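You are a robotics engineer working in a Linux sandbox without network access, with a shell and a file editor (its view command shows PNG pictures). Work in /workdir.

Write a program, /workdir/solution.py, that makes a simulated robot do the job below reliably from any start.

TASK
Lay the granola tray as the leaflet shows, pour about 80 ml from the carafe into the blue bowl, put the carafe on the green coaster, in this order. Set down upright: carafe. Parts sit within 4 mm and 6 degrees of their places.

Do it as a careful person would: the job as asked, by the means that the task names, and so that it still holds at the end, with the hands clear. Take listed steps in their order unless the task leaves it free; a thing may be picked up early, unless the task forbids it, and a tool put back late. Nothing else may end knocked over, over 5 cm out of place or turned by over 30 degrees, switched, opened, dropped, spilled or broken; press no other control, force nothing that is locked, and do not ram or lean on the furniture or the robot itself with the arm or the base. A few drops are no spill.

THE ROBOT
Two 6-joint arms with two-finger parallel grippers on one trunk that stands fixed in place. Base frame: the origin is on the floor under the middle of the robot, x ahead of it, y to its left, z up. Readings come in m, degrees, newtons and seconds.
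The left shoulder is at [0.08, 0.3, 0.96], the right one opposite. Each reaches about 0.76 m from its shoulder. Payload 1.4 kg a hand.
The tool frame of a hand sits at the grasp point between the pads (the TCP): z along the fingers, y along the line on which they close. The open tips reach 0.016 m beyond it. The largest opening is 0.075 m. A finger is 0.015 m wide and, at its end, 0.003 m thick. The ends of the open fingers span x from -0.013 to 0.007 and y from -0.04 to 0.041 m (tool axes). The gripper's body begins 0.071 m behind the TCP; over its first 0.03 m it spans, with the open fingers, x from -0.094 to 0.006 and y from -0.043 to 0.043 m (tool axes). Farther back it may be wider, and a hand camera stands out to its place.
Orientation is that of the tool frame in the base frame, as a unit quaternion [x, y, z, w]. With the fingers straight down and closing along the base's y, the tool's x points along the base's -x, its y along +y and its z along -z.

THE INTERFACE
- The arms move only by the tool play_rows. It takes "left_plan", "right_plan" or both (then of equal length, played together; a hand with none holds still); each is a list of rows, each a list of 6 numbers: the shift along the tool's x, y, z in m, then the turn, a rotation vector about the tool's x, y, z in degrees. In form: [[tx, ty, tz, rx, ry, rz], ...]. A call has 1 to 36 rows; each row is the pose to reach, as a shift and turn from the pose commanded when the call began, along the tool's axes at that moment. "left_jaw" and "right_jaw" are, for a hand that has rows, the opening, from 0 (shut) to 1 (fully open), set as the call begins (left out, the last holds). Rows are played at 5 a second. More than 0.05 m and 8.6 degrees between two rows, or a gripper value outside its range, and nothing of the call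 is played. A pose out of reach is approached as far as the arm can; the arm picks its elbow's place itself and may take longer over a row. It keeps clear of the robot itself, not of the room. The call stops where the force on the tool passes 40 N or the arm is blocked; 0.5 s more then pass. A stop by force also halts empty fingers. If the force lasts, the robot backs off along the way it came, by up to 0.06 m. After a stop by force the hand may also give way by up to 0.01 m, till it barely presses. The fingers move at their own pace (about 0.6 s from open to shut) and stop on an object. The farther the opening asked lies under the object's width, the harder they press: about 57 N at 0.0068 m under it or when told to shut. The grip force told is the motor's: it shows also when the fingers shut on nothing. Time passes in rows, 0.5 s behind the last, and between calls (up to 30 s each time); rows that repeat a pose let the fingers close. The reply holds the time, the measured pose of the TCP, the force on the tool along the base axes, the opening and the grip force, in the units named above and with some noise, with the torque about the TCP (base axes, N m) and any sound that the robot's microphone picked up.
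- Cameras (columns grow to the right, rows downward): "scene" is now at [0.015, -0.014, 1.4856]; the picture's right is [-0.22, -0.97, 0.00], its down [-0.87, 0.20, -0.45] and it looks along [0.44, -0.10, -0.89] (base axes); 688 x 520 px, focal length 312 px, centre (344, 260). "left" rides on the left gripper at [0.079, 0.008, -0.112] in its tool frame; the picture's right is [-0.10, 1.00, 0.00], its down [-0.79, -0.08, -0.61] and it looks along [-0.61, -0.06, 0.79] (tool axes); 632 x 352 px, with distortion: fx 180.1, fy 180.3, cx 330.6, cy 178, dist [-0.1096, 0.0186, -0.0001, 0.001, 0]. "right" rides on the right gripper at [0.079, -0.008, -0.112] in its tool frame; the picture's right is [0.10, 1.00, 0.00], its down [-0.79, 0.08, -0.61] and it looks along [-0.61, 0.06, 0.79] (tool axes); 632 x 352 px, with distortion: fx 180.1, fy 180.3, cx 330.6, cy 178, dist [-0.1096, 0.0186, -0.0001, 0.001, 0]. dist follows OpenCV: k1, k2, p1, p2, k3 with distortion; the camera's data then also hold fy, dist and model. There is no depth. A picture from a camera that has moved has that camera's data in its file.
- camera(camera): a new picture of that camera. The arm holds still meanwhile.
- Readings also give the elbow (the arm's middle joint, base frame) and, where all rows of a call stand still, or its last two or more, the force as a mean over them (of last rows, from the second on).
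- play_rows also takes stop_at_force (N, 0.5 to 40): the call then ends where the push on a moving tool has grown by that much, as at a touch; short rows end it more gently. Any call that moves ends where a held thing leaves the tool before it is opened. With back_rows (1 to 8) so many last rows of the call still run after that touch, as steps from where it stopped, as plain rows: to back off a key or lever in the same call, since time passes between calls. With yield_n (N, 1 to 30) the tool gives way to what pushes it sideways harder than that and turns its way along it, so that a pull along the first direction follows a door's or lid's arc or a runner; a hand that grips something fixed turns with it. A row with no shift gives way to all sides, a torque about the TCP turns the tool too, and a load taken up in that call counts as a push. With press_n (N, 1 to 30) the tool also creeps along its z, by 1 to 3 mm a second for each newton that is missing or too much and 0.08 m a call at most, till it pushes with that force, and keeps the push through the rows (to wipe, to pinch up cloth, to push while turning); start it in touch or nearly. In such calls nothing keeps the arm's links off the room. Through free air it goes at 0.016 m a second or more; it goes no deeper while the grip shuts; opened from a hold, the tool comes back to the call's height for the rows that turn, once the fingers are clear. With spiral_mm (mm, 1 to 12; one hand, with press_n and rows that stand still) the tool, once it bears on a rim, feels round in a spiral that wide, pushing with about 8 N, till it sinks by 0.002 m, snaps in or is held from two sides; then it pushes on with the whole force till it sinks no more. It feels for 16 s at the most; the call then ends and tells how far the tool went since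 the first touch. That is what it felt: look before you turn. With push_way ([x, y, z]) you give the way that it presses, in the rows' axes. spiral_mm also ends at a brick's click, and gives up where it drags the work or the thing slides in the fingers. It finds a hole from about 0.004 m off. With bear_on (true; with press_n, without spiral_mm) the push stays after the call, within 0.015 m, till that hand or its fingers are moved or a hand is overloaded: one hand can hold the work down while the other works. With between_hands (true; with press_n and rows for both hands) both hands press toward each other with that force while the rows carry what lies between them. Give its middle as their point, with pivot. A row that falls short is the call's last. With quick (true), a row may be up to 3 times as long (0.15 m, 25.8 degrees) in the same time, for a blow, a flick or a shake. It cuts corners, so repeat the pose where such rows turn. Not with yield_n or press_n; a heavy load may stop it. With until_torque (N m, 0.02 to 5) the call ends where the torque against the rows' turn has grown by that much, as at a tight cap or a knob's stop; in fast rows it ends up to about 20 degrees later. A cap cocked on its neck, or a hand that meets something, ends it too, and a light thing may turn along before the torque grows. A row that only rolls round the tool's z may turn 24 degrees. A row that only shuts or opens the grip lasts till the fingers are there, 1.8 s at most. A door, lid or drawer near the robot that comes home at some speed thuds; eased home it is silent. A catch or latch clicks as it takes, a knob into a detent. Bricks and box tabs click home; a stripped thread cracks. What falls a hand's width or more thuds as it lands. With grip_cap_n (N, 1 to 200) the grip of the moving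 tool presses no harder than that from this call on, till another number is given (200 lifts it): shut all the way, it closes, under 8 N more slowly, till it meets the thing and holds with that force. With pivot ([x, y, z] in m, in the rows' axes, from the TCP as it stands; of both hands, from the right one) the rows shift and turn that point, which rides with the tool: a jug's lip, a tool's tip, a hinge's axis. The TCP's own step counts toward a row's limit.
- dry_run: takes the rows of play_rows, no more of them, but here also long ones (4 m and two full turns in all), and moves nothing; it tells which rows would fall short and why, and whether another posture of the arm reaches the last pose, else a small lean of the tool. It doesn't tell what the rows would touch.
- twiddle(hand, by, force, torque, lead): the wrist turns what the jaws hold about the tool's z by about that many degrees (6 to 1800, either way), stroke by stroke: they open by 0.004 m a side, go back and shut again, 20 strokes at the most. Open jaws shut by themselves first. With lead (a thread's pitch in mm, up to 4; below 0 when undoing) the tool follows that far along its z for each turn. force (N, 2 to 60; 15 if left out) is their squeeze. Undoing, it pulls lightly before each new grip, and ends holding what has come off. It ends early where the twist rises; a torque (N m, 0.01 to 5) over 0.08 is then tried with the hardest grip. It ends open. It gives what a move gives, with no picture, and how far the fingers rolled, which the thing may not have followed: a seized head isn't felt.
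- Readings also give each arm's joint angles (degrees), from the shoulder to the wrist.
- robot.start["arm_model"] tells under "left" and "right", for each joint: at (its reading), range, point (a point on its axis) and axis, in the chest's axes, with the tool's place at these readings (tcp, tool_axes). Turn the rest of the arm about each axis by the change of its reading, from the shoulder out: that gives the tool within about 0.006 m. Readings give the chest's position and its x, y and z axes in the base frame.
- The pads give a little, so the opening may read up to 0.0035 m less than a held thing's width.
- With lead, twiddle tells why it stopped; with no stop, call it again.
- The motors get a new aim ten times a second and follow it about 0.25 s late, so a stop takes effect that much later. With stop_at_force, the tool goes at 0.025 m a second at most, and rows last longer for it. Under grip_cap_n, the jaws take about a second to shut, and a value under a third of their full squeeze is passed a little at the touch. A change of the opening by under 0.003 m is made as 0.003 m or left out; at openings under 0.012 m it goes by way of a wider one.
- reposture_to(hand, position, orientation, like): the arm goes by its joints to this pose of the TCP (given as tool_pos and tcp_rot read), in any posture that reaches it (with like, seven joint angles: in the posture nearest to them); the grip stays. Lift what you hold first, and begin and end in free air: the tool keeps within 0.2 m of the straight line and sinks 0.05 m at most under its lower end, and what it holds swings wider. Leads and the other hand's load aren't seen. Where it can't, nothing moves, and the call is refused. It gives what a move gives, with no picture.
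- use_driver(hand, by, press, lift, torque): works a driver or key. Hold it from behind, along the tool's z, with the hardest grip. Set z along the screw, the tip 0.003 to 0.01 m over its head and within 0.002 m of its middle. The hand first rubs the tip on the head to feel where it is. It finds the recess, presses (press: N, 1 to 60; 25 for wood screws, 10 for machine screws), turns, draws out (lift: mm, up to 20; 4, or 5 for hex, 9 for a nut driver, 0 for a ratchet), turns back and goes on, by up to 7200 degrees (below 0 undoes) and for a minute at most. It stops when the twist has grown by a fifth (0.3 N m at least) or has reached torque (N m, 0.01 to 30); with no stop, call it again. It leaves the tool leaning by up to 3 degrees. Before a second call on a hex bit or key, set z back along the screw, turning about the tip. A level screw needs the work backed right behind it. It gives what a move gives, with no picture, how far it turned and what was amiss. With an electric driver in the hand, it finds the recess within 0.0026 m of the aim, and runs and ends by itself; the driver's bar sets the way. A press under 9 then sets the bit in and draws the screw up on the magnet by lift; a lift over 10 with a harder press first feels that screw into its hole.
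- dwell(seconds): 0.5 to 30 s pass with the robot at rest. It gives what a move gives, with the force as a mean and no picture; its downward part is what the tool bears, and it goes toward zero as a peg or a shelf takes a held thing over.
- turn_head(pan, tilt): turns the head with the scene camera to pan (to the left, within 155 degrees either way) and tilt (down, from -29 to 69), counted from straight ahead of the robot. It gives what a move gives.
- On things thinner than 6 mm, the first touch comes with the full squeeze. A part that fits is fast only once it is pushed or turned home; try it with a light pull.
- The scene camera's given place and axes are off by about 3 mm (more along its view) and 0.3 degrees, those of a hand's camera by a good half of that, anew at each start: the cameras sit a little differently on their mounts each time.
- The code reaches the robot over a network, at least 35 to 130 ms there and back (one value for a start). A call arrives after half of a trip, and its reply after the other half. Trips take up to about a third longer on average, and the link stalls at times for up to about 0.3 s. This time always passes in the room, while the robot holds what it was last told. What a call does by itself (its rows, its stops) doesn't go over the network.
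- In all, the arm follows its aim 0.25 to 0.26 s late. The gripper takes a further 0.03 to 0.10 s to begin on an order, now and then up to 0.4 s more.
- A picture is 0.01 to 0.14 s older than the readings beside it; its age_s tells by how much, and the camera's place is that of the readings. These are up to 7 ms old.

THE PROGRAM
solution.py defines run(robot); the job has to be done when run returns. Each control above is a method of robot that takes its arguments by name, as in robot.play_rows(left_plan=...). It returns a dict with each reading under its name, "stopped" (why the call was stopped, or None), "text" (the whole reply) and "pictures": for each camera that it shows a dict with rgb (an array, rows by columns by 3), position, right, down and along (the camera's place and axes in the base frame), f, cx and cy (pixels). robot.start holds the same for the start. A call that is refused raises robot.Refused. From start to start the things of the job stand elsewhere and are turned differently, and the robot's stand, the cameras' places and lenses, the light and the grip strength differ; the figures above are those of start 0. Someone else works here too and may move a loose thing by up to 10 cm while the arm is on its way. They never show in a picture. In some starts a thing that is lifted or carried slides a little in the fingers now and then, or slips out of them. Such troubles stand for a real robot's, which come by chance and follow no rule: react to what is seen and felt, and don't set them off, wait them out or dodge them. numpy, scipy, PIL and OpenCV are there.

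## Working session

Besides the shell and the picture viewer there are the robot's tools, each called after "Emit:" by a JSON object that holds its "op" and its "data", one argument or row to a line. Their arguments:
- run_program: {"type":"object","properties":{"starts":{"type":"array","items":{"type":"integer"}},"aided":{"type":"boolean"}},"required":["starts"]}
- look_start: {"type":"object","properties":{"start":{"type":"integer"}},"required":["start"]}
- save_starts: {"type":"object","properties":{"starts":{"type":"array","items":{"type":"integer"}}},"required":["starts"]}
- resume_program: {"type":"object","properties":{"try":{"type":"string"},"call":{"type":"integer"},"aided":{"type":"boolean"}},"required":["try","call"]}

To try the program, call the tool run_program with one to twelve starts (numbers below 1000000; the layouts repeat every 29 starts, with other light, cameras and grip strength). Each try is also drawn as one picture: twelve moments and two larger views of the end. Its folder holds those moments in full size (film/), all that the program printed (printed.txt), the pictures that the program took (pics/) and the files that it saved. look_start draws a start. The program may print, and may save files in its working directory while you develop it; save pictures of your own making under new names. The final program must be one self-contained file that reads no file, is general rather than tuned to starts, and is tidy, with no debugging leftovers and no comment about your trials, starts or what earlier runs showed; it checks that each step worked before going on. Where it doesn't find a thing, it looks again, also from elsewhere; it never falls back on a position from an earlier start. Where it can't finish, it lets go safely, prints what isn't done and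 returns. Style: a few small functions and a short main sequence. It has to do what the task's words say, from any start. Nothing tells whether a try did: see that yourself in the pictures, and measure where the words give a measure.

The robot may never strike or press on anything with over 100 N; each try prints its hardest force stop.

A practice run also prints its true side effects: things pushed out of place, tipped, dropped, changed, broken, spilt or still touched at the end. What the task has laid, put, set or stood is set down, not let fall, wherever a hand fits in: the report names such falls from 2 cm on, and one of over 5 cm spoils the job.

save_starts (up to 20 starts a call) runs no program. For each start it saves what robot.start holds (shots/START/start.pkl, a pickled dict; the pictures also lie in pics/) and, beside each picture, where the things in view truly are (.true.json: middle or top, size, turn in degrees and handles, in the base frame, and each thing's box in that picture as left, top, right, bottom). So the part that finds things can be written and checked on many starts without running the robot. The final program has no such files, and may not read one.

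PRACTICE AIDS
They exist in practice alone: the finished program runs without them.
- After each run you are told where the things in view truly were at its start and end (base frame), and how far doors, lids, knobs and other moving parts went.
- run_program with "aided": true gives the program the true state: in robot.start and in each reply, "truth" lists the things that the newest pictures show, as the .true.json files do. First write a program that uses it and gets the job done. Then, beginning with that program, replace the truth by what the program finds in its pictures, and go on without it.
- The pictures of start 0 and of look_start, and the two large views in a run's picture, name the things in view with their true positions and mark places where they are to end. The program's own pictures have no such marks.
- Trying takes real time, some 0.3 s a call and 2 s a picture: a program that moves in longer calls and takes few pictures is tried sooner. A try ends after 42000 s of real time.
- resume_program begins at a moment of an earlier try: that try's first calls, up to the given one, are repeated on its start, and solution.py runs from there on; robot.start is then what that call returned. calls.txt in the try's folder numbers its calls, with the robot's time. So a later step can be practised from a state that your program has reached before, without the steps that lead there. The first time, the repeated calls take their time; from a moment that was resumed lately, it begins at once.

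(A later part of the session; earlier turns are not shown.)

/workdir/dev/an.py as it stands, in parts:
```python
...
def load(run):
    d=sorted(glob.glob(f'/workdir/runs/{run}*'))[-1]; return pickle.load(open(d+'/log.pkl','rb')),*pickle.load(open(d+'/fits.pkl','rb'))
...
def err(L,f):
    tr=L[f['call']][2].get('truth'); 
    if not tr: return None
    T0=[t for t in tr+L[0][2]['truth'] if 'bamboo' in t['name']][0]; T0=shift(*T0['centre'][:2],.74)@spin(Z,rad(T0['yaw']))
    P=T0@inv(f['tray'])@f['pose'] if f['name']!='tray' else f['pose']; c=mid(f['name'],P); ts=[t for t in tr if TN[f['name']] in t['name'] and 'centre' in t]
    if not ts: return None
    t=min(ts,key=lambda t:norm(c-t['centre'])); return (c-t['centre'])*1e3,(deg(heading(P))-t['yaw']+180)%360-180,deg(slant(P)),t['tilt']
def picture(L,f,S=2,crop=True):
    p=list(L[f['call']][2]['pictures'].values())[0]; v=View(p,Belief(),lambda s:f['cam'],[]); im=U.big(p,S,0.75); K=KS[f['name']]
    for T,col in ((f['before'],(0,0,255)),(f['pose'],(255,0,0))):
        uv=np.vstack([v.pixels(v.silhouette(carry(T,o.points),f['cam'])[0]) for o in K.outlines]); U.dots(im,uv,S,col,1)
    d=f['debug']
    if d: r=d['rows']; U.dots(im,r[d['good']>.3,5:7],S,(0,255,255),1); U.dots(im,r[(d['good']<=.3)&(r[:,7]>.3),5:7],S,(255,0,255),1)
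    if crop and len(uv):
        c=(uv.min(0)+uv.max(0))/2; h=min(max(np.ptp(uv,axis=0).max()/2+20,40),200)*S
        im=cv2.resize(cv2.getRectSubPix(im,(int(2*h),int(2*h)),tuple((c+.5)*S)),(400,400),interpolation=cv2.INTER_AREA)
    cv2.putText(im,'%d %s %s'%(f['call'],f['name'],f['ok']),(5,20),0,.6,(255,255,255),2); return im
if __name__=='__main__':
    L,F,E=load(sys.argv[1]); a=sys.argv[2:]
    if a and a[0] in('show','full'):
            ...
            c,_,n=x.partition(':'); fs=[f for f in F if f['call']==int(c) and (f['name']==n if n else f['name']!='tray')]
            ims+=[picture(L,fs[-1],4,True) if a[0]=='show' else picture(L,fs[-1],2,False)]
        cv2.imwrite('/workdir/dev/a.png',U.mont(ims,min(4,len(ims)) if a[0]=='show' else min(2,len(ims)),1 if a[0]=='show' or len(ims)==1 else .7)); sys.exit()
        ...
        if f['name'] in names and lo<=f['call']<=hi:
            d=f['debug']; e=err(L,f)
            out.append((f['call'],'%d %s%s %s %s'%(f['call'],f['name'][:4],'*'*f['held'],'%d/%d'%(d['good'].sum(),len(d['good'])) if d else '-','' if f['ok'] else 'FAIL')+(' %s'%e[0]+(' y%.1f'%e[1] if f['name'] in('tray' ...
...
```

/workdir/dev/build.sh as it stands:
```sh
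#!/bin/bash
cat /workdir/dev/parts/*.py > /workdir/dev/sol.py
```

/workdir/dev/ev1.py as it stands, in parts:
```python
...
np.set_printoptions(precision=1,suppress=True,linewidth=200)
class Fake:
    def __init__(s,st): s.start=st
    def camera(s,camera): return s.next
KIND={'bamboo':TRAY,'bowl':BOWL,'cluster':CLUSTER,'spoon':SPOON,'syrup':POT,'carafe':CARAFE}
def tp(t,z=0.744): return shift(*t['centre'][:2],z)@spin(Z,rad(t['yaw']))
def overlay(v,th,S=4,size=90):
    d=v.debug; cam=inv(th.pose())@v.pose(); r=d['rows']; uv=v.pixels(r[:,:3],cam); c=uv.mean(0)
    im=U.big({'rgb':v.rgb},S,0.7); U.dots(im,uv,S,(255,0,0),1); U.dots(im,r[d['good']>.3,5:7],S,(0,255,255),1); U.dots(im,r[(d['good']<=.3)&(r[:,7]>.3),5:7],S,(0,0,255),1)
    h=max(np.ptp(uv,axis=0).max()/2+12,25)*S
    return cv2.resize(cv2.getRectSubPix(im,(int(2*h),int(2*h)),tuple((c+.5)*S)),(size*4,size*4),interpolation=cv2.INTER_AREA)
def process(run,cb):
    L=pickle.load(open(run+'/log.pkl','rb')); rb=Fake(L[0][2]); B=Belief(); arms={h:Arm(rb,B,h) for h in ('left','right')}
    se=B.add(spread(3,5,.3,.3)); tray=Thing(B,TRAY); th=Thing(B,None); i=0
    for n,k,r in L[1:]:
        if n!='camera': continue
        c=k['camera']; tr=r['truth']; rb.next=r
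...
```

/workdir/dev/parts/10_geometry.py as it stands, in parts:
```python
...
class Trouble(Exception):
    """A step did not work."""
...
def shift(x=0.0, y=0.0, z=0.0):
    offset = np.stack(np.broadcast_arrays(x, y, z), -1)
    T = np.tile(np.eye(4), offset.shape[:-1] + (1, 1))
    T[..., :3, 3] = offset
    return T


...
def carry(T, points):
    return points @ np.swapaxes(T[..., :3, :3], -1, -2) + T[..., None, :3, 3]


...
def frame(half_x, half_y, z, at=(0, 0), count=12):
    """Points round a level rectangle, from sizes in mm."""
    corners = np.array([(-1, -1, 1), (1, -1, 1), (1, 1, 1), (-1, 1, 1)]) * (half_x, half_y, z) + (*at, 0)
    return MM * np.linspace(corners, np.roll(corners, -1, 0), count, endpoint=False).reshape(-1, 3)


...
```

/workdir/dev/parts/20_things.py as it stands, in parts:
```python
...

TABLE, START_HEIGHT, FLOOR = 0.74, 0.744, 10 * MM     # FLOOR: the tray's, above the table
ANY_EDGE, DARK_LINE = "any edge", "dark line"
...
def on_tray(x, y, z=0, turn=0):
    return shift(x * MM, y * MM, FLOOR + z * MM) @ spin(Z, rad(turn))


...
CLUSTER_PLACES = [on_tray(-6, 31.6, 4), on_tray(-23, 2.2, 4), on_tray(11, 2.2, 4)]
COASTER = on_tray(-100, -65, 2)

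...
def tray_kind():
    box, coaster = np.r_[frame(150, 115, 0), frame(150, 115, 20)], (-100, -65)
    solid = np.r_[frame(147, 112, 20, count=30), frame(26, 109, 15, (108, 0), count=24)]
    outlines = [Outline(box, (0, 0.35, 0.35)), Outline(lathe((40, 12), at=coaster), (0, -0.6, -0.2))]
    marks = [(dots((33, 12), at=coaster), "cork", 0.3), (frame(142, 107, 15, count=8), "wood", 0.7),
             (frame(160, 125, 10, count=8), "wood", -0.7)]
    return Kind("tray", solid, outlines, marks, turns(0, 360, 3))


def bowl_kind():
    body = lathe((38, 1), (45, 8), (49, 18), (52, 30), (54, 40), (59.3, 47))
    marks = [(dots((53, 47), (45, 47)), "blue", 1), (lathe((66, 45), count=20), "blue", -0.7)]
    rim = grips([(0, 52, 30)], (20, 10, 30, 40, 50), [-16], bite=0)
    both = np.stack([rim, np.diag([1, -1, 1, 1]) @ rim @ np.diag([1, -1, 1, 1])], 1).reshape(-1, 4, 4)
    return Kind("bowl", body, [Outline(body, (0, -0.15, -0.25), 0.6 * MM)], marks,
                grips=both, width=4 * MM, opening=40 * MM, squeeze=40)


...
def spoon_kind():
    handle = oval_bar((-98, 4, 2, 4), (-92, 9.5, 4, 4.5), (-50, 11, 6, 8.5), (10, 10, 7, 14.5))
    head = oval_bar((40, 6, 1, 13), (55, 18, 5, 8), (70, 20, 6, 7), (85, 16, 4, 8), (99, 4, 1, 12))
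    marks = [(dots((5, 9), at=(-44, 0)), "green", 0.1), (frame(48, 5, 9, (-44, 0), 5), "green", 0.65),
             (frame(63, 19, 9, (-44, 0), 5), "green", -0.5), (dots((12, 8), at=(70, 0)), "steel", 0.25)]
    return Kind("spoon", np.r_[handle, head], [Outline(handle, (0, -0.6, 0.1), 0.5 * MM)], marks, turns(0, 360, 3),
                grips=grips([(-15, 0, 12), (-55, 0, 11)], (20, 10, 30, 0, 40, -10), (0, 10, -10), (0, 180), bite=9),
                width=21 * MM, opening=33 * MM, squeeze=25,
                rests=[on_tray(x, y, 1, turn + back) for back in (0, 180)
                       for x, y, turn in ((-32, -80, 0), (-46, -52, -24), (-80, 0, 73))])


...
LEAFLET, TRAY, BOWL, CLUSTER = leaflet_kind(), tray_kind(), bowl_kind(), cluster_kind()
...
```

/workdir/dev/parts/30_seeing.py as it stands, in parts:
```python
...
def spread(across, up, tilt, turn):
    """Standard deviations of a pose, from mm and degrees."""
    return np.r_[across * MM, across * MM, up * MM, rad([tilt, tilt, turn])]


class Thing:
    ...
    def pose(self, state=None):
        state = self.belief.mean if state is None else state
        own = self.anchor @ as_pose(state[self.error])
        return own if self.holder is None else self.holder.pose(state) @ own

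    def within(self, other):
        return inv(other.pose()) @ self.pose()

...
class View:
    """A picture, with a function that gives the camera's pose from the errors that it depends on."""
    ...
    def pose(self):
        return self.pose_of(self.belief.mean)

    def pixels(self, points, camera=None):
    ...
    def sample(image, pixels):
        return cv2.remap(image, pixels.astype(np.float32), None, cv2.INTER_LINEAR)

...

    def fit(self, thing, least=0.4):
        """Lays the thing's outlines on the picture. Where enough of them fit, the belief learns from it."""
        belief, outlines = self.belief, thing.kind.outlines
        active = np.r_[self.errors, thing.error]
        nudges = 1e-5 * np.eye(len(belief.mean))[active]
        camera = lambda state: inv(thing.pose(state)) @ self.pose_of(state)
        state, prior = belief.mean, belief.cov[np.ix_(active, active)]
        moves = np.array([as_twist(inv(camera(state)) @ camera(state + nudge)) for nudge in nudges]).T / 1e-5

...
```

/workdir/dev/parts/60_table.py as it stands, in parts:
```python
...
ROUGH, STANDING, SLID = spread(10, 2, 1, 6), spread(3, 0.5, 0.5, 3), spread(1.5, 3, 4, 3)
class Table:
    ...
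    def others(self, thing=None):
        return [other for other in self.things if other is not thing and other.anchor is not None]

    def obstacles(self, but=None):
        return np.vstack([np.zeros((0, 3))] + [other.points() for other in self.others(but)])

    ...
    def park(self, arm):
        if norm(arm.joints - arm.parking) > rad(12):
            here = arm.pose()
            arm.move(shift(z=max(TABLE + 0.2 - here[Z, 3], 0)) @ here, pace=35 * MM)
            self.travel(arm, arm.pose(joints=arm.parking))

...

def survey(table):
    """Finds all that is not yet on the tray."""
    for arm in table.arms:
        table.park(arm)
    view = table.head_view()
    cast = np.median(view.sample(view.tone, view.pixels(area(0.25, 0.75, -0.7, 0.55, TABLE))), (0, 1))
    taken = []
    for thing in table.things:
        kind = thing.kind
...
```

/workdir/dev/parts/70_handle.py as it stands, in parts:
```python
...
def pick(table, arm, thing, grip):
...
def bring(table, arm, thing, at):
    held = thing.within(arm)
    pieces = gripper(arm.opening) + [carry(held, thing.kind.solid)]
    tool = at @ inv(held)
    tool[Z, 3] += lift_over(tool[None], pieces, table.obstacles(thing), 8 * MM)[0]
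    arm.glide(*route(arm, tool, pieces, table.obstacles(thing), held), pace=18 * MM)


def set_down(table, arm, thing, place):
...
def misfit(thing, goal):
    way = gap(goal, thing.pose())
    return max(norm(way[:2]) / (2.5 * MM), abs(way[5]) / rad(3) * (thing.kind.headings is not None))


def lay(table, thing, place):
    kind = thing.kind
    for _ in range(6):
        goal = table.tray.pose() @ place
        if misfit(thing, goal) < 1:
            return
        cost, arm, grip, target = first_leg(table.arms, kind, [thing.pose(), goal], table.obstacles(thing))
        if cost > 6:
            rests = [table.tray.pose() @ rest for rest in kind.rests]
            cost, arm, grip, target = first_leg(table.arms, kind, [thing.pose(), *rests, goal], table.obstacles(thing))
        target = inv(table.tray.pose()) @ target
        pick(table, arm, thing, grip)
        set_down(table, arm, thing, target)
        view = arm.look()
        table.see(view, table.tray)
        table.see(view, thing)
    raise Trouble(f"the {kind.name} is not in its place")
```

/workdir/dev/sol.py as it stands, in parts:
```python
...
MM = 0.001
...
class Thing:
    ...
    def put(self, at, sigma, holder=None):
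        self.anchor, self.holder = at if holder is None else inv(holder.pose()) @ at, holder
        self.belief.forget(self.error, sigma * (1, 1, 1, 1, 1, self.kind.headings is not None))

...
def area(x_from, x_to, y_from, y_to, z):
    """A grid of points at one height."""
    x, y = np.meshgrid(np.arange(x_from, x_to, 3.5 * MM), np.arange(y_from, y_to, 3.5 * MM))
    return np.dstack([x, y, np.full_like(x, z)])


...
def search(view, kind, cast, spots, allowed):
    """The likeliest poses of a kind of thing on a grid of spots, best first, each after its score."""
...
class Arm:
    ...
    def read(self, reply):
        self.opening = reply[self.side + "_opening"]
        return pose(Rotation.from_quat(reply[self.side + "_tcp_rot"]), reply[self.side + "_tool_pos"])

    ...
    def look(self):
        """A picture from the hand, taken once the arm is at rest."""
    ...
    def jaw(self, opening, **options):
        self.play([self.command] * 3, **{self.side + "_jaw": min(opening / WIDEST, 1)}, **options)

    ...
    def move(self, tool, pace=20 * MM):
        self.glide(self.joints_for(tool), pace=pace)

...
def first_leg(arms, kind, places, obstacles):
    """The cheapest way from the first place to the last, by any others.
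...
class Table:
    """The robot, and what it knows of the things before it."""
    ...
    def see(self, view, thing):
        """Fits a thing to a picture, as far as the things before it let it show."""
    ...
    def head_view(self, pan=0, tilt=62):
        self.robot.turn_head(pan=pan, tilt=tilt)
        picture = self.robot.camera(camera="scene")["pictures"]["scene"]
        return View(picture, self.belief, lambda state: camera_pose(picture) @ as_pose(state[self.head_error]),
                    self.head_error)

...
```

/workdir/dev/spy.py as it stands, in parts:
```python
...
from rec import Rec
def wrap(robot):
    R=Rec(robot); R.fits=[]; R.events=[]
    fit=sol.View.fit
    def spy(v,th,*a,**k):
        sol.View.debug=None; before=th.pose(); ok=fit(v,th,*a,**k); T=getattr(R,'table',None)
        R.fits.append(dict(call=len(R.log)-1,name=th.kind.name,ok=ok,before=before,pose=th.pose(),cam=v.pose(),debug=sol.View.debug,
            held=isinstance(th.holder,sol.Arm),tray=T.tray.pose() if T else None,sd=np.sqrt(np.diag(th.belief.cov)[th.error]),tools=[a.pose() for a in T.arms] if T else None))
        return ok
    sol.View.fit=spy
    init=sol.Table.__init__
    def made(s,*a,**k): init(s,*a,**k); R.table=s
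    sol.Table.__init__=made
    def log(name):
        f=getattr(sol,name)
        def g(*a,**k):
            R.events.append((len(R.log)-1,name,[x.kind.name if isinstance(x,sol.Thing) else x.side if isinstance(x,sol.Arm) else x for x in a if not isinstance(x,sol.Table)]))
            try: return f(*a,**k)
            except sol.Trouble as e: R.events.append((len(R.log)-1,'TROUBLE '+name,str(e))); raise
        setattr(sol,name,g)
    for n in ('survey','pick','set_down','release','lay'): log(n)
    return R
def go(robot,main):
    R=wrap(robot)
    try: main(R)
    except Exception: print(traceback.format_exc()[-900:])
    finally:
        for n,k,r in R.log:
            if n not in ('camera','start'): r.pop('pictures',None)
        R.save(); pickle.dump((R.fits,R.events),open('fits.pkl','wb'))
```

View /workdir/dev/a.png

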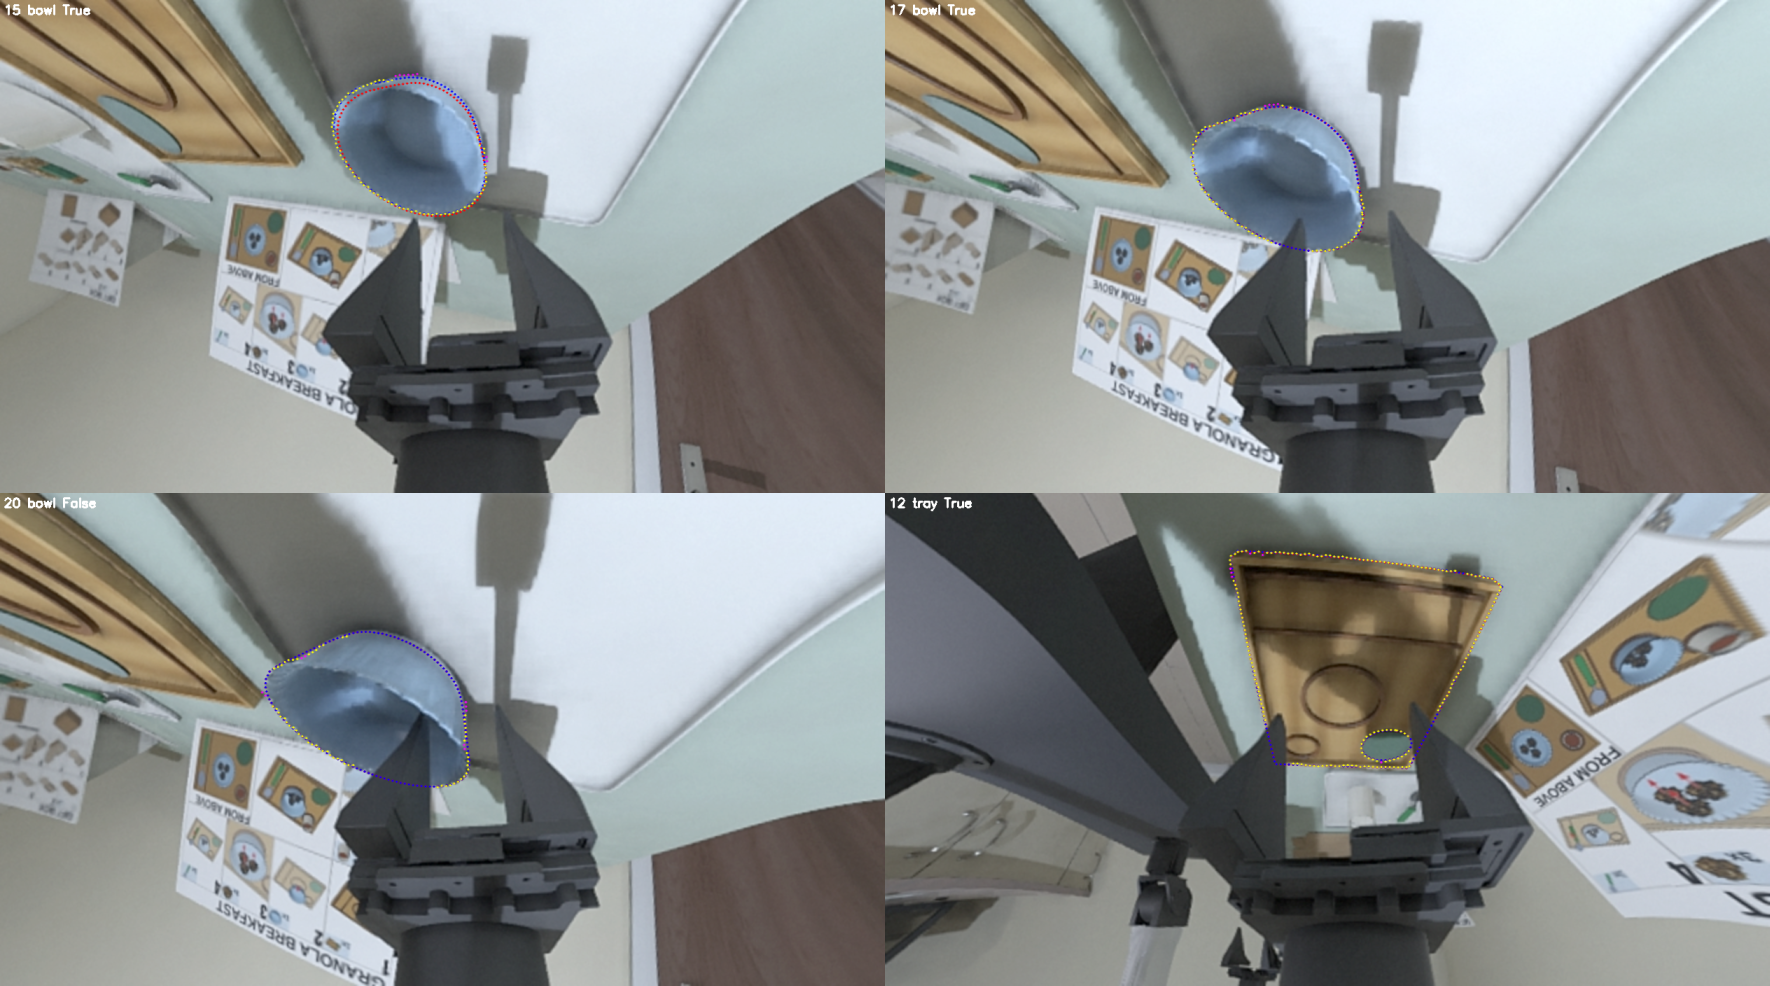

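```bash
cd /workdir/dev; sed -i 's/Outline(body, (0, -0.15, -0.25), 0.6 \* MM)/Outline(body, (0, -0.11, -0.11), 0.6 * MM)/' parts/20_things.py; sed -i 's/def fit(self, thing, least=0.4)/def fit(self, thing, least=0.33)/' parts/30_seeing.py; ./build.sh
python - <<'E'
p='spy.py'; s=open(p).read()
s=s.replace("before=th.pose(); ok=fit(v,th,*a,**k); T=getattr(R,'table',None)","before=th.pose(); T=R.table; snap=snapshot(T,v,th); ok=fit(v,th,*a,**k)")
s=s.replace("R.fits.append(dict(","R.fits.append(dict(snap=snap,")
s=s.replace("def wrap(robot):",'''def snapshot(T,v,th):
    who=T.arms+T.things
    return dict(mean=T.belief.mean.copy(),cov=T.belief.cov.astype(np.float32),arms=[(a.joints.copy(),a.opening) for a in T.arms],
        things=[(t.anchor,None if t.holder is None else who.index(t.holder)) for t in T.things],i=T.things.index(th))
def wrap(robot):''')
s=s.replace("print(traceback.format_exc()[-900:])","e=sys.exc_info(); print('EXC',repr(e[1]),[(f.name,f.lineno) for f in traceback.extract_tb(e[2]) if 'sol' in f.filename][-3:])")
open(p,'w').write(s)
p='an.py'; s=open(p).read()
s=s.replace("def picture(",'''class Fake:
    def __init__(s,L,c): s.start=L[0][2]; s.r=L[c][2]
    def camera(s,camera): return s.r
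    def turn_head(s,**k): pass
def restore(L,f):
    T=Table(Fake(L,f['call'])); n=f['snap']; who=T.arms+T.things; side=L[f['call']][1]['camera']
    for a,(q,o) in zip(T.arms,n['arms']): a.joints,a.opening=q,o
    for t,(a,h) in zip(T.things,n['things']): t.anchor,t.holder=a,None if h is None else who[h]
    T.belief.mean=n['mean'].copy(); v=T.head_view() if side=='scene' else T.arms[side=='right'].look()
    T.belief.mean,T.belief.cov=n['mean'].copy(),n['cov'].astype(float)
    return T,v,T.things[n['i']]
def refit(L,f):
    T,v,th=restore(L,f); View.debug=None; ok=T.see(v,th)
    return dict(f,ok=ok,pose=th.pose(),cam=v.pose(),tray=T.tray.pose(),debug=View.debug)
def picture(''')
s=s.replace("L,F,E=load(sys.argv[1]); a=sys.argv[2:]","L,F,E=load(sys.argv[1]); a=sys.argv[2:]; again=lambda f:f\n    if a and a[0]=='re': a=a[1:]; again=lambda f:refit(L,f)")
s=s.replace("picture(L,fs[-1],4,True)","picture(L,again(fs[-1]),4,True)").replace("picture(L,fs[-1],2,False)","picture(L,again(fs[-1]),2,False)").replace("d=f['debug']; e=err(L,f)","f=again(f); d=f['debug']; e=err(L,f)")
open(p,'w').write(s)
E
```

```text
(no output)
```

Emit:
{"op": "run_program", "data": {
  "starts": [18],
  "aided": true
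}}

```text
start 18: the program ran to its end; ended at 90 s after 55 calls; force stops 0; side effects: none; picture: runs/012_start18/film.png
truly, at the start (base frame, m): blue bowl middle [0.447, 0.301, 0.768], turned -93.0 degrees; breakfast spoon middle [0.548, -0.352, 0.754], turned 90.0 degrees; syrup pot middle [0.433, -0.423, 0.766], turned 0.0 degrees; large granola cluster middle [0.319, 0.423, 0.755], turned -93.0 degrees; large granola cluster middle [0.295, 0.355, 0.755], turned -43.0 degrees; large granola cluster middle [0.311, 0.284, 0.755], turned 7.0 degrees; bamboo granola tray middle [0.373, -0.019, 0.75], turned 90.0 degrees; carafe middle [0.417, -0.278, 0.8], turned 0.0 degrees; green coaster top [0.437, -0.119, 0.752], turned -90.0 degrees; breakfast parts tray middle [0.39, 0.35, 0.745], turned -93.0 degrees; breakfast fittings tray middle [0.473, -0.352, 0.745], turned 0.0 degrees; breakfast leaflet middle [0.676, 0.083, 0.873], turned -91.0 degrees
truly, at the end (base frame, m): blue bowl middle [0.361, -0.028, 0.772], turned -133.0 degrees; breakfast spoon middle [0.548, -0.352, 0.754], turned 90.0 degrees; syrup pot middle [0.433, -0.423, 0.766], turned 0.0 degrees; large granola cluster middle [0.319, 0.423, 0.755], turned -93.0 degrees; large granola cluster middle [0.295, 0.355, 0.755], turned -43.0 degrees; large granola cluster middle [0.377, 0.35, 0.755], turned 11.0 degrees; bamboo granola tray middle [0.373, -0.02, 0.75], turned 90.0 degrees; carafe middle [0.417, -0.278, 0.8], turned 0.0 degrees; green coaster top [0.437, -0.12, 0.752], turned -90.0 degrees; breakfast parts tray middle [0.39, 0.35, 0.745], turned -93.0 degrees; breakfast leaflet middle [0.676, 0.083, 0.873], turned -91.0 degrees; breakfast fittings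 tray middle [0.473, -0.352, 0.745], turned 0.0 degrees
EXC Trouble('the cluster is not where it was') [('main', 9), ('lay', 927), ('pick', 855)]
```

```bash
cd /workdir/dev; python an.py 012 bowl,cluster,spoon,pot,carafe 8 999
```

```text
15 bowl 89/109  [-2.5  3.7  1.2] | 17 bowl 95/110  [-2.1  3.7  1.3] | 21 bowl 100/117  [-2.4  3.9  1.5] | 23 bowl 78/103  [-1.6  3.4  0.6] t2/1 | 25 bowl* 85/97  [-1.3  4.7  0.6] t5/2 
== set_down ['left', 'bowl'] | 27 bowl* 96/101  [-0.   2.4  3.6] t3/4 | 29 bowl* 97/100  [0.8 2.9 2.7] t1/3 | 34 bowl* 97/101  [0.2 3.4 2.4] t1/2 | 41 bowl* 92/101  [0.2 3.2 2.3] t1/2 
== release ['left', 'bowl', 'tray'] | 50 bowl 80/98  [-0.3  0.3  2.4] 
== pick ['left', 'cluster'] | 53 clus 23/28  [-2.8  7.   0.2] | 55 clus 0/31 FAIL [ 13.4 -63.9   0.2] 
== TROUBLE pick the cluster is not where it was 
== TROUBLE lay the cluster is not where it was
```

```bash
cd /workdir/dev; python - <<'E'
p='parts/20_things.py'; s=open(p).read()
s=s.replace("0.74, 0.744, 10 * MM","0.74, 0.744, 8 * MM").replace("COASTER = on_tray(-100, -65, 2)","COASTER = on_tray(-100, -65, 4)").replace("on_tray(x, y, 1, turn + back)","on_tray(x, y, 2, turn + back)")
s=s.replace("frame(26, 109, 15, (108, 0), count=24)]","frame(26, 109, 14, (108, 0), count=24)]")
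open(p,'w').write(s)
p='parts/60_table.py'; s=open(p).read()
s=s[:s.index("def survey(table):")]+'''def seek(table, view, cast, thing):
    """Searches a picture for a thing, near its last place if it has one."""
    kind = thing.kind
    spots = area(0.15, 0.95, -0.8, 0.7, TABLE if kind.grips is None else START_HEIGHT)
    allowed = np.ones(spots.shape[:2], bool)
    near = thing if thing.anchor is not None else table.bowl if kind is CLUSTER else None
    if near is not None:
        allowed &= norm(spots - near.pose()[:3, 3], axis=2) < 0.3
    if kind.grips is not None:
        x, y, _ = np.moveaxis(carry(inv(table.leaflet.pose()), spots), -1, 0)
        allowed &= (x < -0.02) | (np.abs(y) > 0.3)
        x, y, _ = np.moveaxis(carry(inv(table.tray.pose()), spots), -1, 0)
        spots[(np.abs(x) < 0.15) & (np.abs(y) < 0.115), Z] = TABLE + FLOOR + 2 * MM
    for other in table.others(thing):
        if other.kind is kind:
            allowed &= norm(spots - other.pose()[:3, 3], axis=2) > 22 * MM
    found = search(view, kind, cast, spots, allowed)
    if not found:
        return False
    thing.put(found[0][1], spread(12, 0, 0, 4) if kind.grips is None else ROUGH)
    if kind.outlines:
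        table.see(view, thing)
    return True


def survey(table):
    """Finds all that is not yet on the tray."""
    for arm in table.arms:
        table.park(arm)
    view = table.head_view()
    cast = np.median(view.sample(view.tone, view.pixels(area(0.25, 0.75, -0.7, 0.55, TABLE))), (0, 1))
    for thing in table.things:
        if thing.holder is not None or thing.anchor is not None and thing.kind.grips is None and (thing is table.leaflet or table.see(view, thing)):
            continue
        if not seek(table, view, cast, thing):
            raise Trouble(f"no {thing.kind.name} in sight")


'''
open(p,'w').write(s)
p='parts/70_handle.py'; s=open(p).read()
s=s[:s.index("def lay(")]+'''def let_go(table, thing, origin):
    """After a trouble: puts back what a hand still holds, opens the hands and lifts them."""
    for arm in table.arms:
        if thing.holder is arm and abs(arm.opening - thing.kind.width) < 7 * MM and arm.opening > 1.5 * MM:
            bring(table, arm, thing, shift(z=20 * MM) @ origin)
            arm.move(origin @ inv(thing.within(arm)), pace=8 * MM)
        if arm.opening < thing.kind.opening - 3 * MM:
            arm.jaw(thing.kind.opening)
    thing.put(thing.pose(), ROUGH)


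def shift_to(table, thing, goal):
    """One leg of a thing's way to its goal."""
    kind = thing.kind
    cost, arm, grip, target = first_leg(table.arms, kind, [thing.pose(), goal], table.obstacles(thing))
    if cost > 6:
        rests = [table.tray.pose() @ rest for rest in kind.rests]
        cost, arm, grip, target = first_leg(table.arms, kind, [thing.pose(), *rests, goal], table.obstacles(thing))
    place = inv(table.tray.pose()) @ target
    pick(table, arm, thing, grip)
    set_down(table, arm, thing, place)
    view = arm.look()
    table.see(view, table.tray)
    if not table.see(view, thing):
        raise Trouble(f"the {kind.name} is not where it was set down")


def lay(table, thing, place):
    for _ in range(8):
        origin, goal = thing.pose(), table.tray.pose() @ place
        if misfit(thing, goal) < 1:
            return
        try:
            shift_to(table, thing, goal)
        except Trouble as trouble:
            print(f"{trouble}; looking again")
            let_go(table, thing, origin)
            survey(table)
    raise Trouble(f"the {thing.kind.name} is not in its place")


'''
open(p,'w').write(s)
E
./build.sh
```

```text
(no output)
```

Emit:
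{"op": "run_program", "data": {
  "starts": [18],
  "aided": true
}}

```text
start 18: the program ran to its end; ended at 526 s after 380 calls; force stops 1, the hardest at 40 N; side effects: none; picture: runs/013_start18/film.png
truly, at the start (base frame, m): blue bowl middle [0.447, 0.301, 0.768], turned -93.0 degrees; breakfast spoon middle [0.548, -0.352, 0.754], turned 90.0 degrees; syrup pot middle [0.433, -0.423, 0.766], turned 0.0 degrees; large granola cluster middle [0.319, 0.423, 0.755], turned -93.0 degrees; large granola cluster middle [0.295, 0.355, 0.755], turned -43.0 degrees; large granola cluster middle [0.311, 0.284, 0.755], turned 7.0 degrees; bamboo granola tray middle [0.373, -0.019, 0.75], turned 90.0 degrees; carafe middle [0.417, -0.278, 0.8], turned 0.0 degrees; green coaster top [0.437, -0.119, 0.752], turned -90.0 degrees; breakfast parts tray middle [0.39, 0.35, 0.745], turned -93.0 degrees; breakfast fittings tray middle [0.473, -0.352, 0.745], turned 0.0 degrees; breakfast leaflet middle [0.676, 0.083, 0.873], turned -91.0 degrees
truly, at the end (base frame, m): blue bowl middle [0.365, -0.025, 0.772], turned -127.0 degrees; breakfast spoon middle [0.574, -0.32, 0.754], turned 88.0 degrees; syrup pot middle [0.435, -0.423, 0.766], turned 0.0 degrees; large granola cluster middle [0.345, -0.028, 0.763], turned -102.0 degrees; large granola cluster middle [0.371, -0.012, 0.763], turned -155.0 degrees; large granola cluster middle [0.375, -0.048, 0.763], turned 17.0 degrees; bamboo granola tray middle [0.374, -0.02, 0.75], turned 90.0 degrees; carafe middle [0.419, -0.278, 0.8], turned 0.0 degrees; green coaster top [0.439, -0.12, 0.752], turned -90.0 degrees; breakfast fittings tray middle [0.475, -0.353, 0.745], turned 0.0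 degrees; granola bar middle [0.56, -0.72, 0.748], turned -87.0 degrees; breakfast parts tray middle [0.39, 0.35, 0.745], turned -93.0 degrees
the cluster is not where it was; looking again
the spoon is no longer seen in the fingers; looking again
the spoon is no longer seen in the fingers; looking again
the spoon is not where it was; looking again
the right arm was stopped: stopped in row 3 (right hand): the arm was blocked; the commanded pose is now the measured one; looking again
the right arm was stopped: stopped in row 3 (right hand): the arm was blocked; the commanded pose is now the measured one; looking again
EXC Trouble('the right arm was stopped: stopped in row 8 (right hand): the arm was blocked; the commanded pose is now the measured one') [('glide', 631), ('follow', 622), ('play', 605)]
```

```bash
cd /workdir/dev; python an.py 013 bowl,cluster,spoon,pot,carafe 24 999
```

```text
25 bowl 78/103  [-0.9  3.2  0.5] t2/1 | 27 bowl* 86/97  [-2.2  5.2  0.5] t4/1 
== set_down ['left', 'bowl'] | 29 bowl* 96/99  [-0.3  2.1  2.9] t2/4 | 31 bowl* 97/99  [0.3 3.1 2.7] t1/3 | 34 bowl* 97/100  [0.5 2.7 3. ] t0/2 | 39 bowl* 92/101  [-0.9  0.7  2. ] 
== release ['left', 'bowl', 'tray'] | 48 bowl 86/96  [-0.1 -0.3  1.9] 
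== pick ['right', 'bowl'] | 66 bowl 90/109  [0.5 0.2 2.2] | 68 bowl 101/115  [ 0.4 -0.1  2.3] | 73 bowl 102/129  [ 0.2 -0.1  2.4] | 76 bowl 58/107  [-3.1 -2.9  0.4] t6/3 | 78 bowl* 93/104  [ 0.  -0.7  2.9] t6/3 
== set_down ['right', 'bowl'] | 80 bowl* 94/103  [-2.1  0.5  1.1] t1/4 | 82 bowl* 95/102  [-3.5 -0.2  1.5] t1/3 | 85 bowl* 91/102  [-1.2 -1.3  0.7] t0/3 | 91 bowl* 73/102  [-1.6 -0.3  2.2] t0/3 
== release ['right', 'bowl', 'tray'] | 100 bowl 89/98  [-0.2  0.4  2.9] 
== pick ['left', 'cluster'] | 105 clus 21/28  [-0.8  6.7  0.1] | 116 clus 27/31  [-1.3  6.8 -0.2] | 120 clus 29/35  [-1.2  6.7 -0.5] | 122 clus 18/25  [-1.   6.6 -0.5] | 124 clus* 19/27  [-2.6  6.2 -1.5] 
== set_down ['left', 'cluster'] | 126 clus* 24/27  [-1.5  3.2  1.6] | 130 clus* 24/27  [-2.1  4.5  0.8] | 137 clus* 19/24  [-3.2  3.2  0.2] | 142 clus* 10/13  [-2.   4.3  1. ] 
== release ['left', 'cluster', 'tray'] | 150 clus 26/27  [-2.4  4.5  1.2] 
== pick ['left', 'cluster'] | 153 clus 26/26  [-5.   1.8  0.3] | 155 clus 26/30  [-5.4  2.5  0.1] | 158 clus 22/36  [-5.7  2.8 -0.1] | 160 clus 15/26  [-5.7  3.1 -0.1] | 162 clus* 13/27  [-5.4  2.5 -0.4] t1/0 
== set_down ['left', 'cluster'] | 167 clus* 21/27  [1.  2.4 1.5] t1/2 | 176 clus* 21/25  [1.4 2.8 1.2] | 186 clus* 18/25  [1.5 3.4 0.8] | 189 clus* 9/16 FAIL [0.9 2.8 0. ] 
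== release ['left', 'cluster', 'tray'] | 202 clus 26/26  [0.1 2.8 0.9] 
== pick ['left', 'cluster'] | 205 clus 24/26  [-4.3  2.6  0.5] | 209 clus 0/30 FAIL [39.7 82.6  0.5] 
== TROUBLE pick the cluster is not where it was 
== survey [] | 213 clus 23/24  [-3.  -0.4  0.4] | 213 spoo 31/31  [ 2.9 -1.4  1. ] y0.3 | 213 pot 15/46  [ 2.4 -1.9 -0.1] | 213 cara 41/54  [ 2.9 -2.3 -0.1] 
== pick ['left', 'cluster'] | 216 clus 23/26  [-4.8  1.6  0.4] | 218 clus 24/30  [-5.3  2.4  0.3] | 221 clus 23/35  [-5.6  2.6 -0. ] | 225 clus 21/27  [-6.7  4.3 -0. ] | 227 clus* 18/28  [-6.3  3.7 -0.3] t1/1 
== set_down ['left', 'cluster'] | 229 clus* 22/28  [-4.  -1.1  0.4] | 231 clus* 22/28  [-3.5  1.2 -0.3] | 239 clus* 20/27  [-3.8  1.6 -0.7] | 244 clus* 5/15 FAIL [-2.8  1.3  0.1] 
== release ['left', 'cluster', 'tray'] | 250 clus 22/26  [-3.2  2.1  0.2] 
== pick ['right', 'spoon'] | 262 spoo 41/43  [ -5.9 -15.2   1.5] y0.2 | 266 spoo 30/48  [ -5.8 -15.7   1.5] y0.1 | 277 spoo 28/49  [ -6.1 -16.1   1.9] y0.1 | 280 spoo 15/28  [ -6.6 -17.1   1. ] y0.5 t1/6 | 289 spoo* 14/28  [ -7.2 -17.5   3.8] y0.7 t3/8 
== set_down ['right', 'spoon'] | 292 spoo* 7/28 FAIL [ 3.4 -1.6  3.9] y1.0 t1/9 | 292 spoo* 8/27 FAIL [ 3.4 -1.6  3.9] y1.0 t1/9 
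== TROUBLE set_down the spoon is no longer seen in the fingers 
== survey [] | 300 spoo 31/31  [ 3.1 -1.1  0.9] y0.2 | 300 pot 15/46  [ 1.9 -1.9 -0.1] | 300 cara 41/54  [ 2.5 -2.2 -0.1] 
== pick ['right', 'spoon'] | 310 spoo 42/44  [ -3.9 -12.4   1.4] y0.4 | 324 spoo 27/48  [ -3.8 -12.7   1.4] y0.2 | 335 spoo 28/48  [ -4.  -13.2   1.8] y0.1 | 338 spoo 12/29  [ -5.2 -13.    1.8] y1.1 t2/1 | 347 spoo* 15/32  [ -7.  -13.6   4.1] y1.4 t2/2 
== set_down ['right', 'spoon'] | 350 spoo* 8/32 FAIL [-0.  -1.7  2.8] y1.5 t2/2 | 350 spoo* 9/31 FAIL [-0.  -1.7  2.8] y1.5 t2/2 
== TROUBLE set_down the spoon is no longer seen in the fingers 
== survey [] | 358 spoo 31/31  [ 3.1 -1.8  0.9] y-0.2 | 358 pot 15/46  [ 1.7 -1.8 -0.1] | 358 cara 42/54  [ 2.4 -2.2 -0.1] 
== pick ['right', 'spoon'] | 368 spoo 0/105 FAIL [ 1.1 -1.8  0.9] y-0.2 
== TROUBLE pick the spoon is not where it was 
== survey [] | 372 spoo 31/31  [ 2.9 -1.5  0.9] y0.2 | 372 pot 14/46 FAIL [ 0.4 -1.2  0. ] | 372 cara 43/54  [ 2.4 -2.7 -0.1] 
== pick ['right', 'spoon'] 
== TROUBLE pick the right arm was stopped: stopped in row 3 (right hand): the arm was blocked; the commanded pose is now the measured one 
== survey [] | 377 spoo 31/31  [ 2.9 -1.6  0.9] y0.1 | 377 pot 17/46  [-2.2  3.3 -0.2] | 377 cara 43/54  [ 2.3 -2.7 -0.1] 
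== pick ['right', 'spoon'] 
== TROUBLE pick the right arm was stopped: stopped in row 3 (right hand): the arm was blocked; the commanded pose is now the measured one 
== survey [] 
== TROUBLE survey the right arm was stopped: stopped in row 8 (right hand): the arm was blocked; the commanded pose is now the measured one 
== TROUBLE lay the right arm was stopped: stopped in row 8 (right hand): the arm was blocked; the commanded pose is now the measured one
```

```bash
cd /workdir/dev; python an.py 013 full 277 289 292 368; python - <<'E'
from an import *
L,F,E=load('013')
for i in list(range(262,293))+list(range(358,381)):
    n,k,r=L[i]
    if 'right_tool_pos' in r: print(i,n[:4],len(k.get('right_plan',[])),k.get('right_jaw','') and '%.2f'%k['right_jaw'],np.round(np.array(r['right_tool_pos'])*1e3),np.round(r['right_joint angles'])[[0,1,3,4,5,6]],np.round(r['right_ft_force']),'%.1f'%(r['right_opening']*1e3),(r['stopped'] or '')[:20])
E
```

```text
262 dwel 0  [ 561. -315.  858.] [ -3.  49.  62.  61. 102.  85.] [-6.  0. -0.] 43.2 
263 play 7  [ 555. -335.  808.] [ -5.  51.  71.  50. 102.  84.] [0. 0. 2.] 43.2 
264 play 3  [ 550. -335.  810.] [ -5.  50.  70.  52. 103.  84.] [ 4.  0. -1.] 43.2 
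265 play 3  [ 554. -336.  810.] [ -5.  50.  71.  51. 103.  84.] [ 2.  1. -1.] 43.2 
267 play 3 0.44 [ 555. -336.  808.] [ -5.  50.  71.  50. 103.  84.] [ 4.  0. -1.] 32.7 
268 play 7  [ 556. -339.  773.] [ -5.  54.  73.  45. 102.  83.] [-0.  1.  1.] 32.7 
269 play 3  [ 552. -340.  766.] [ -5.  55.  73.  44. 102.  83.] [-1.  0.  2.] 32.7 
271 dwel 0  [ 552. -340.  766.] [ -6.  55.  73.  44. 102.  83.] [ 0. -0.  2.] 32.7 
273 dwel 0  [ 552. -340.  766.] [ -6.  55.  73.  44. 102.  83.] [0. 0. 1.] 32.7 
275 dwel 0  [ 552. -340.  766.] [ -6.  55.  73.  44. 102.  83.] [0. 1. 4.] 32.7 
277 dwel 0  [ 552. -340.  766.] [ -6.  55.  73.  44. 102.  83.] [1. 1. 4.] 32.7 
278 play 3  [ 553. -340.  768.] [ -5.  54.  73.  45. 102.  83.] [4. 0. 0.] 32.7 
279 play 3 0.0 [ 553. -340.  768.] [ -6.  54.  73.  44. 102.  83.] [2. 0. 1.] 20.0 
281 play 6  [ 545. -340.  776.] [ -6.  54.  72.  48. 102.  83.] [ 0.  0. -2.] 20.0 
283 dwel 0  [ 545. -340.  777.] [ -6.  54.  72.  48. 102.  83.] [-0.  1. -2.] 20.0 
285 dwel 0  [ 546. -340.  777.] [ -6.  54.  72.  48. 102.  83.] [ 1.  0. -2.] 20.0 
287 dwel 0  [ 546. -340.  777.] [ -6.  54.  72.  48. 102.  83.] [-0.  0. -2.] 20.0 
289 dwel 0  [ 546. -340.  778.] [ -6.  54.  72.  48. 102.  83.] [ 0.  0. -2.] 20.0 
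290 play 36  [349. 114. 831.] [ 54.  50.  66.  50. 100.  55.] [-4. -4. -1.] 20.0 
291 play 7  [344. 123. 810.] [ 55.  53.  66.  46. 100.  54.] [-1. -2.  0.] 20.0 
359 play 3 0.57 [ 175. -490. 1016.] [-60.   0.  96.  85.  92.  12.] [ 1. -1.  1.] 42.8 
360 play 22  [ 631. -392.  848.] [-10.  73.  19.  72. 103.  80.] [-3. -0. -2.] 42.8 
362 dwel 0  [ 644. -395.  851.] [-10.  71.  24.  66. 103.  80.] [-24.   2.   1.] 42.8 
364 dwel 0  [ 625. -393.  814.] [-10.  77.  18.  72. 101.  79.] [-26.   3.  12.] 42.3 stopped (right hand)
366 dwel 0  [ 602. -390.  781.] [-10.  84.  12.  78. 101.  79.] [ 1. -1.  2.] 42.6 
368 dwel 0  [ 618. -392.  798.] [-10.  85.   6.  79. 101.  79.] [-4.  1. -2.] 42.8 
369 play 8  [ 614. -392.  795.] [-10.  87.   2.  82. 101.  79.] [-1.  0. -2.] 42.8 
370 play 23  [ 610. -392.  798.] [-11.  86.   2.  82. 101.  79.] [ 2.  0. -1.] 42.8 
371 turn 0  [ 612. -393.  801.] [-11.  87.  -0.  83. 101.  79.] [-6.  2. -4.] 42.8 
373 play 3 0.57 [ 617. -394.  807.] [-11.  87.  -0.  82. 101.  79.] [-5.  0. -1.] 42.8 stopped in row 3 (ri
374 play 7  [ 595. -390.  846.] [-11.  79.   6.  87. 101.  79.] [-3. -0. -1.] 42.8 
375 play 22  [ 600. -392.  854.] [-11.  80.   3.  88. 101.  79.] [-1.  0.  1.] 42.8 
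376 turn 0  [ 600. -392.  854.] [-11.  80.   3.  88. 101.  79.] [-1.  0.  0.] 42.8 
378 play 3 0.57 [ 598. -392.  851.] [-11.  80.   3.  88. 101.  79.] [-0.  0.  1.] 42.8 
379 play 8  [ 589. -385.  797.] [-10.  84.   8.  85. 101.  80.] [-2. -1. -1.] 42.8 stopped in row 3 (ri
380 play 8  [ 565. -380.  907.] [-10.  60.  30.  84. 101.  80.] [-7.  1. -2.] 42.8 stopped in row 8 (riTraceback (most recent call last):
  File "/workdir/dev/an.py", line 49, in <module>
    ims+=[picture(L,again(fs[-1]),4,True) if a[0]=='show' else picture(L,again(fs[-1]),2,False)]
                                                               ~~~~~~~^^^^^^^^^^^^^^^^^^^^^^^^^
  File "/workdir/dev/an.py", line 33, in picture
    p=list(L[f['call']][2]['pictures'].values())[0]; v=View(p,Belief(),lambda s:f['cam'],[]); im=U.big(p,S,0.75); K=KS[f['name']]
           ~~~~~~~~~~~~~~~^^^^^^^^^^^^
KeyError: 'pictures'
```

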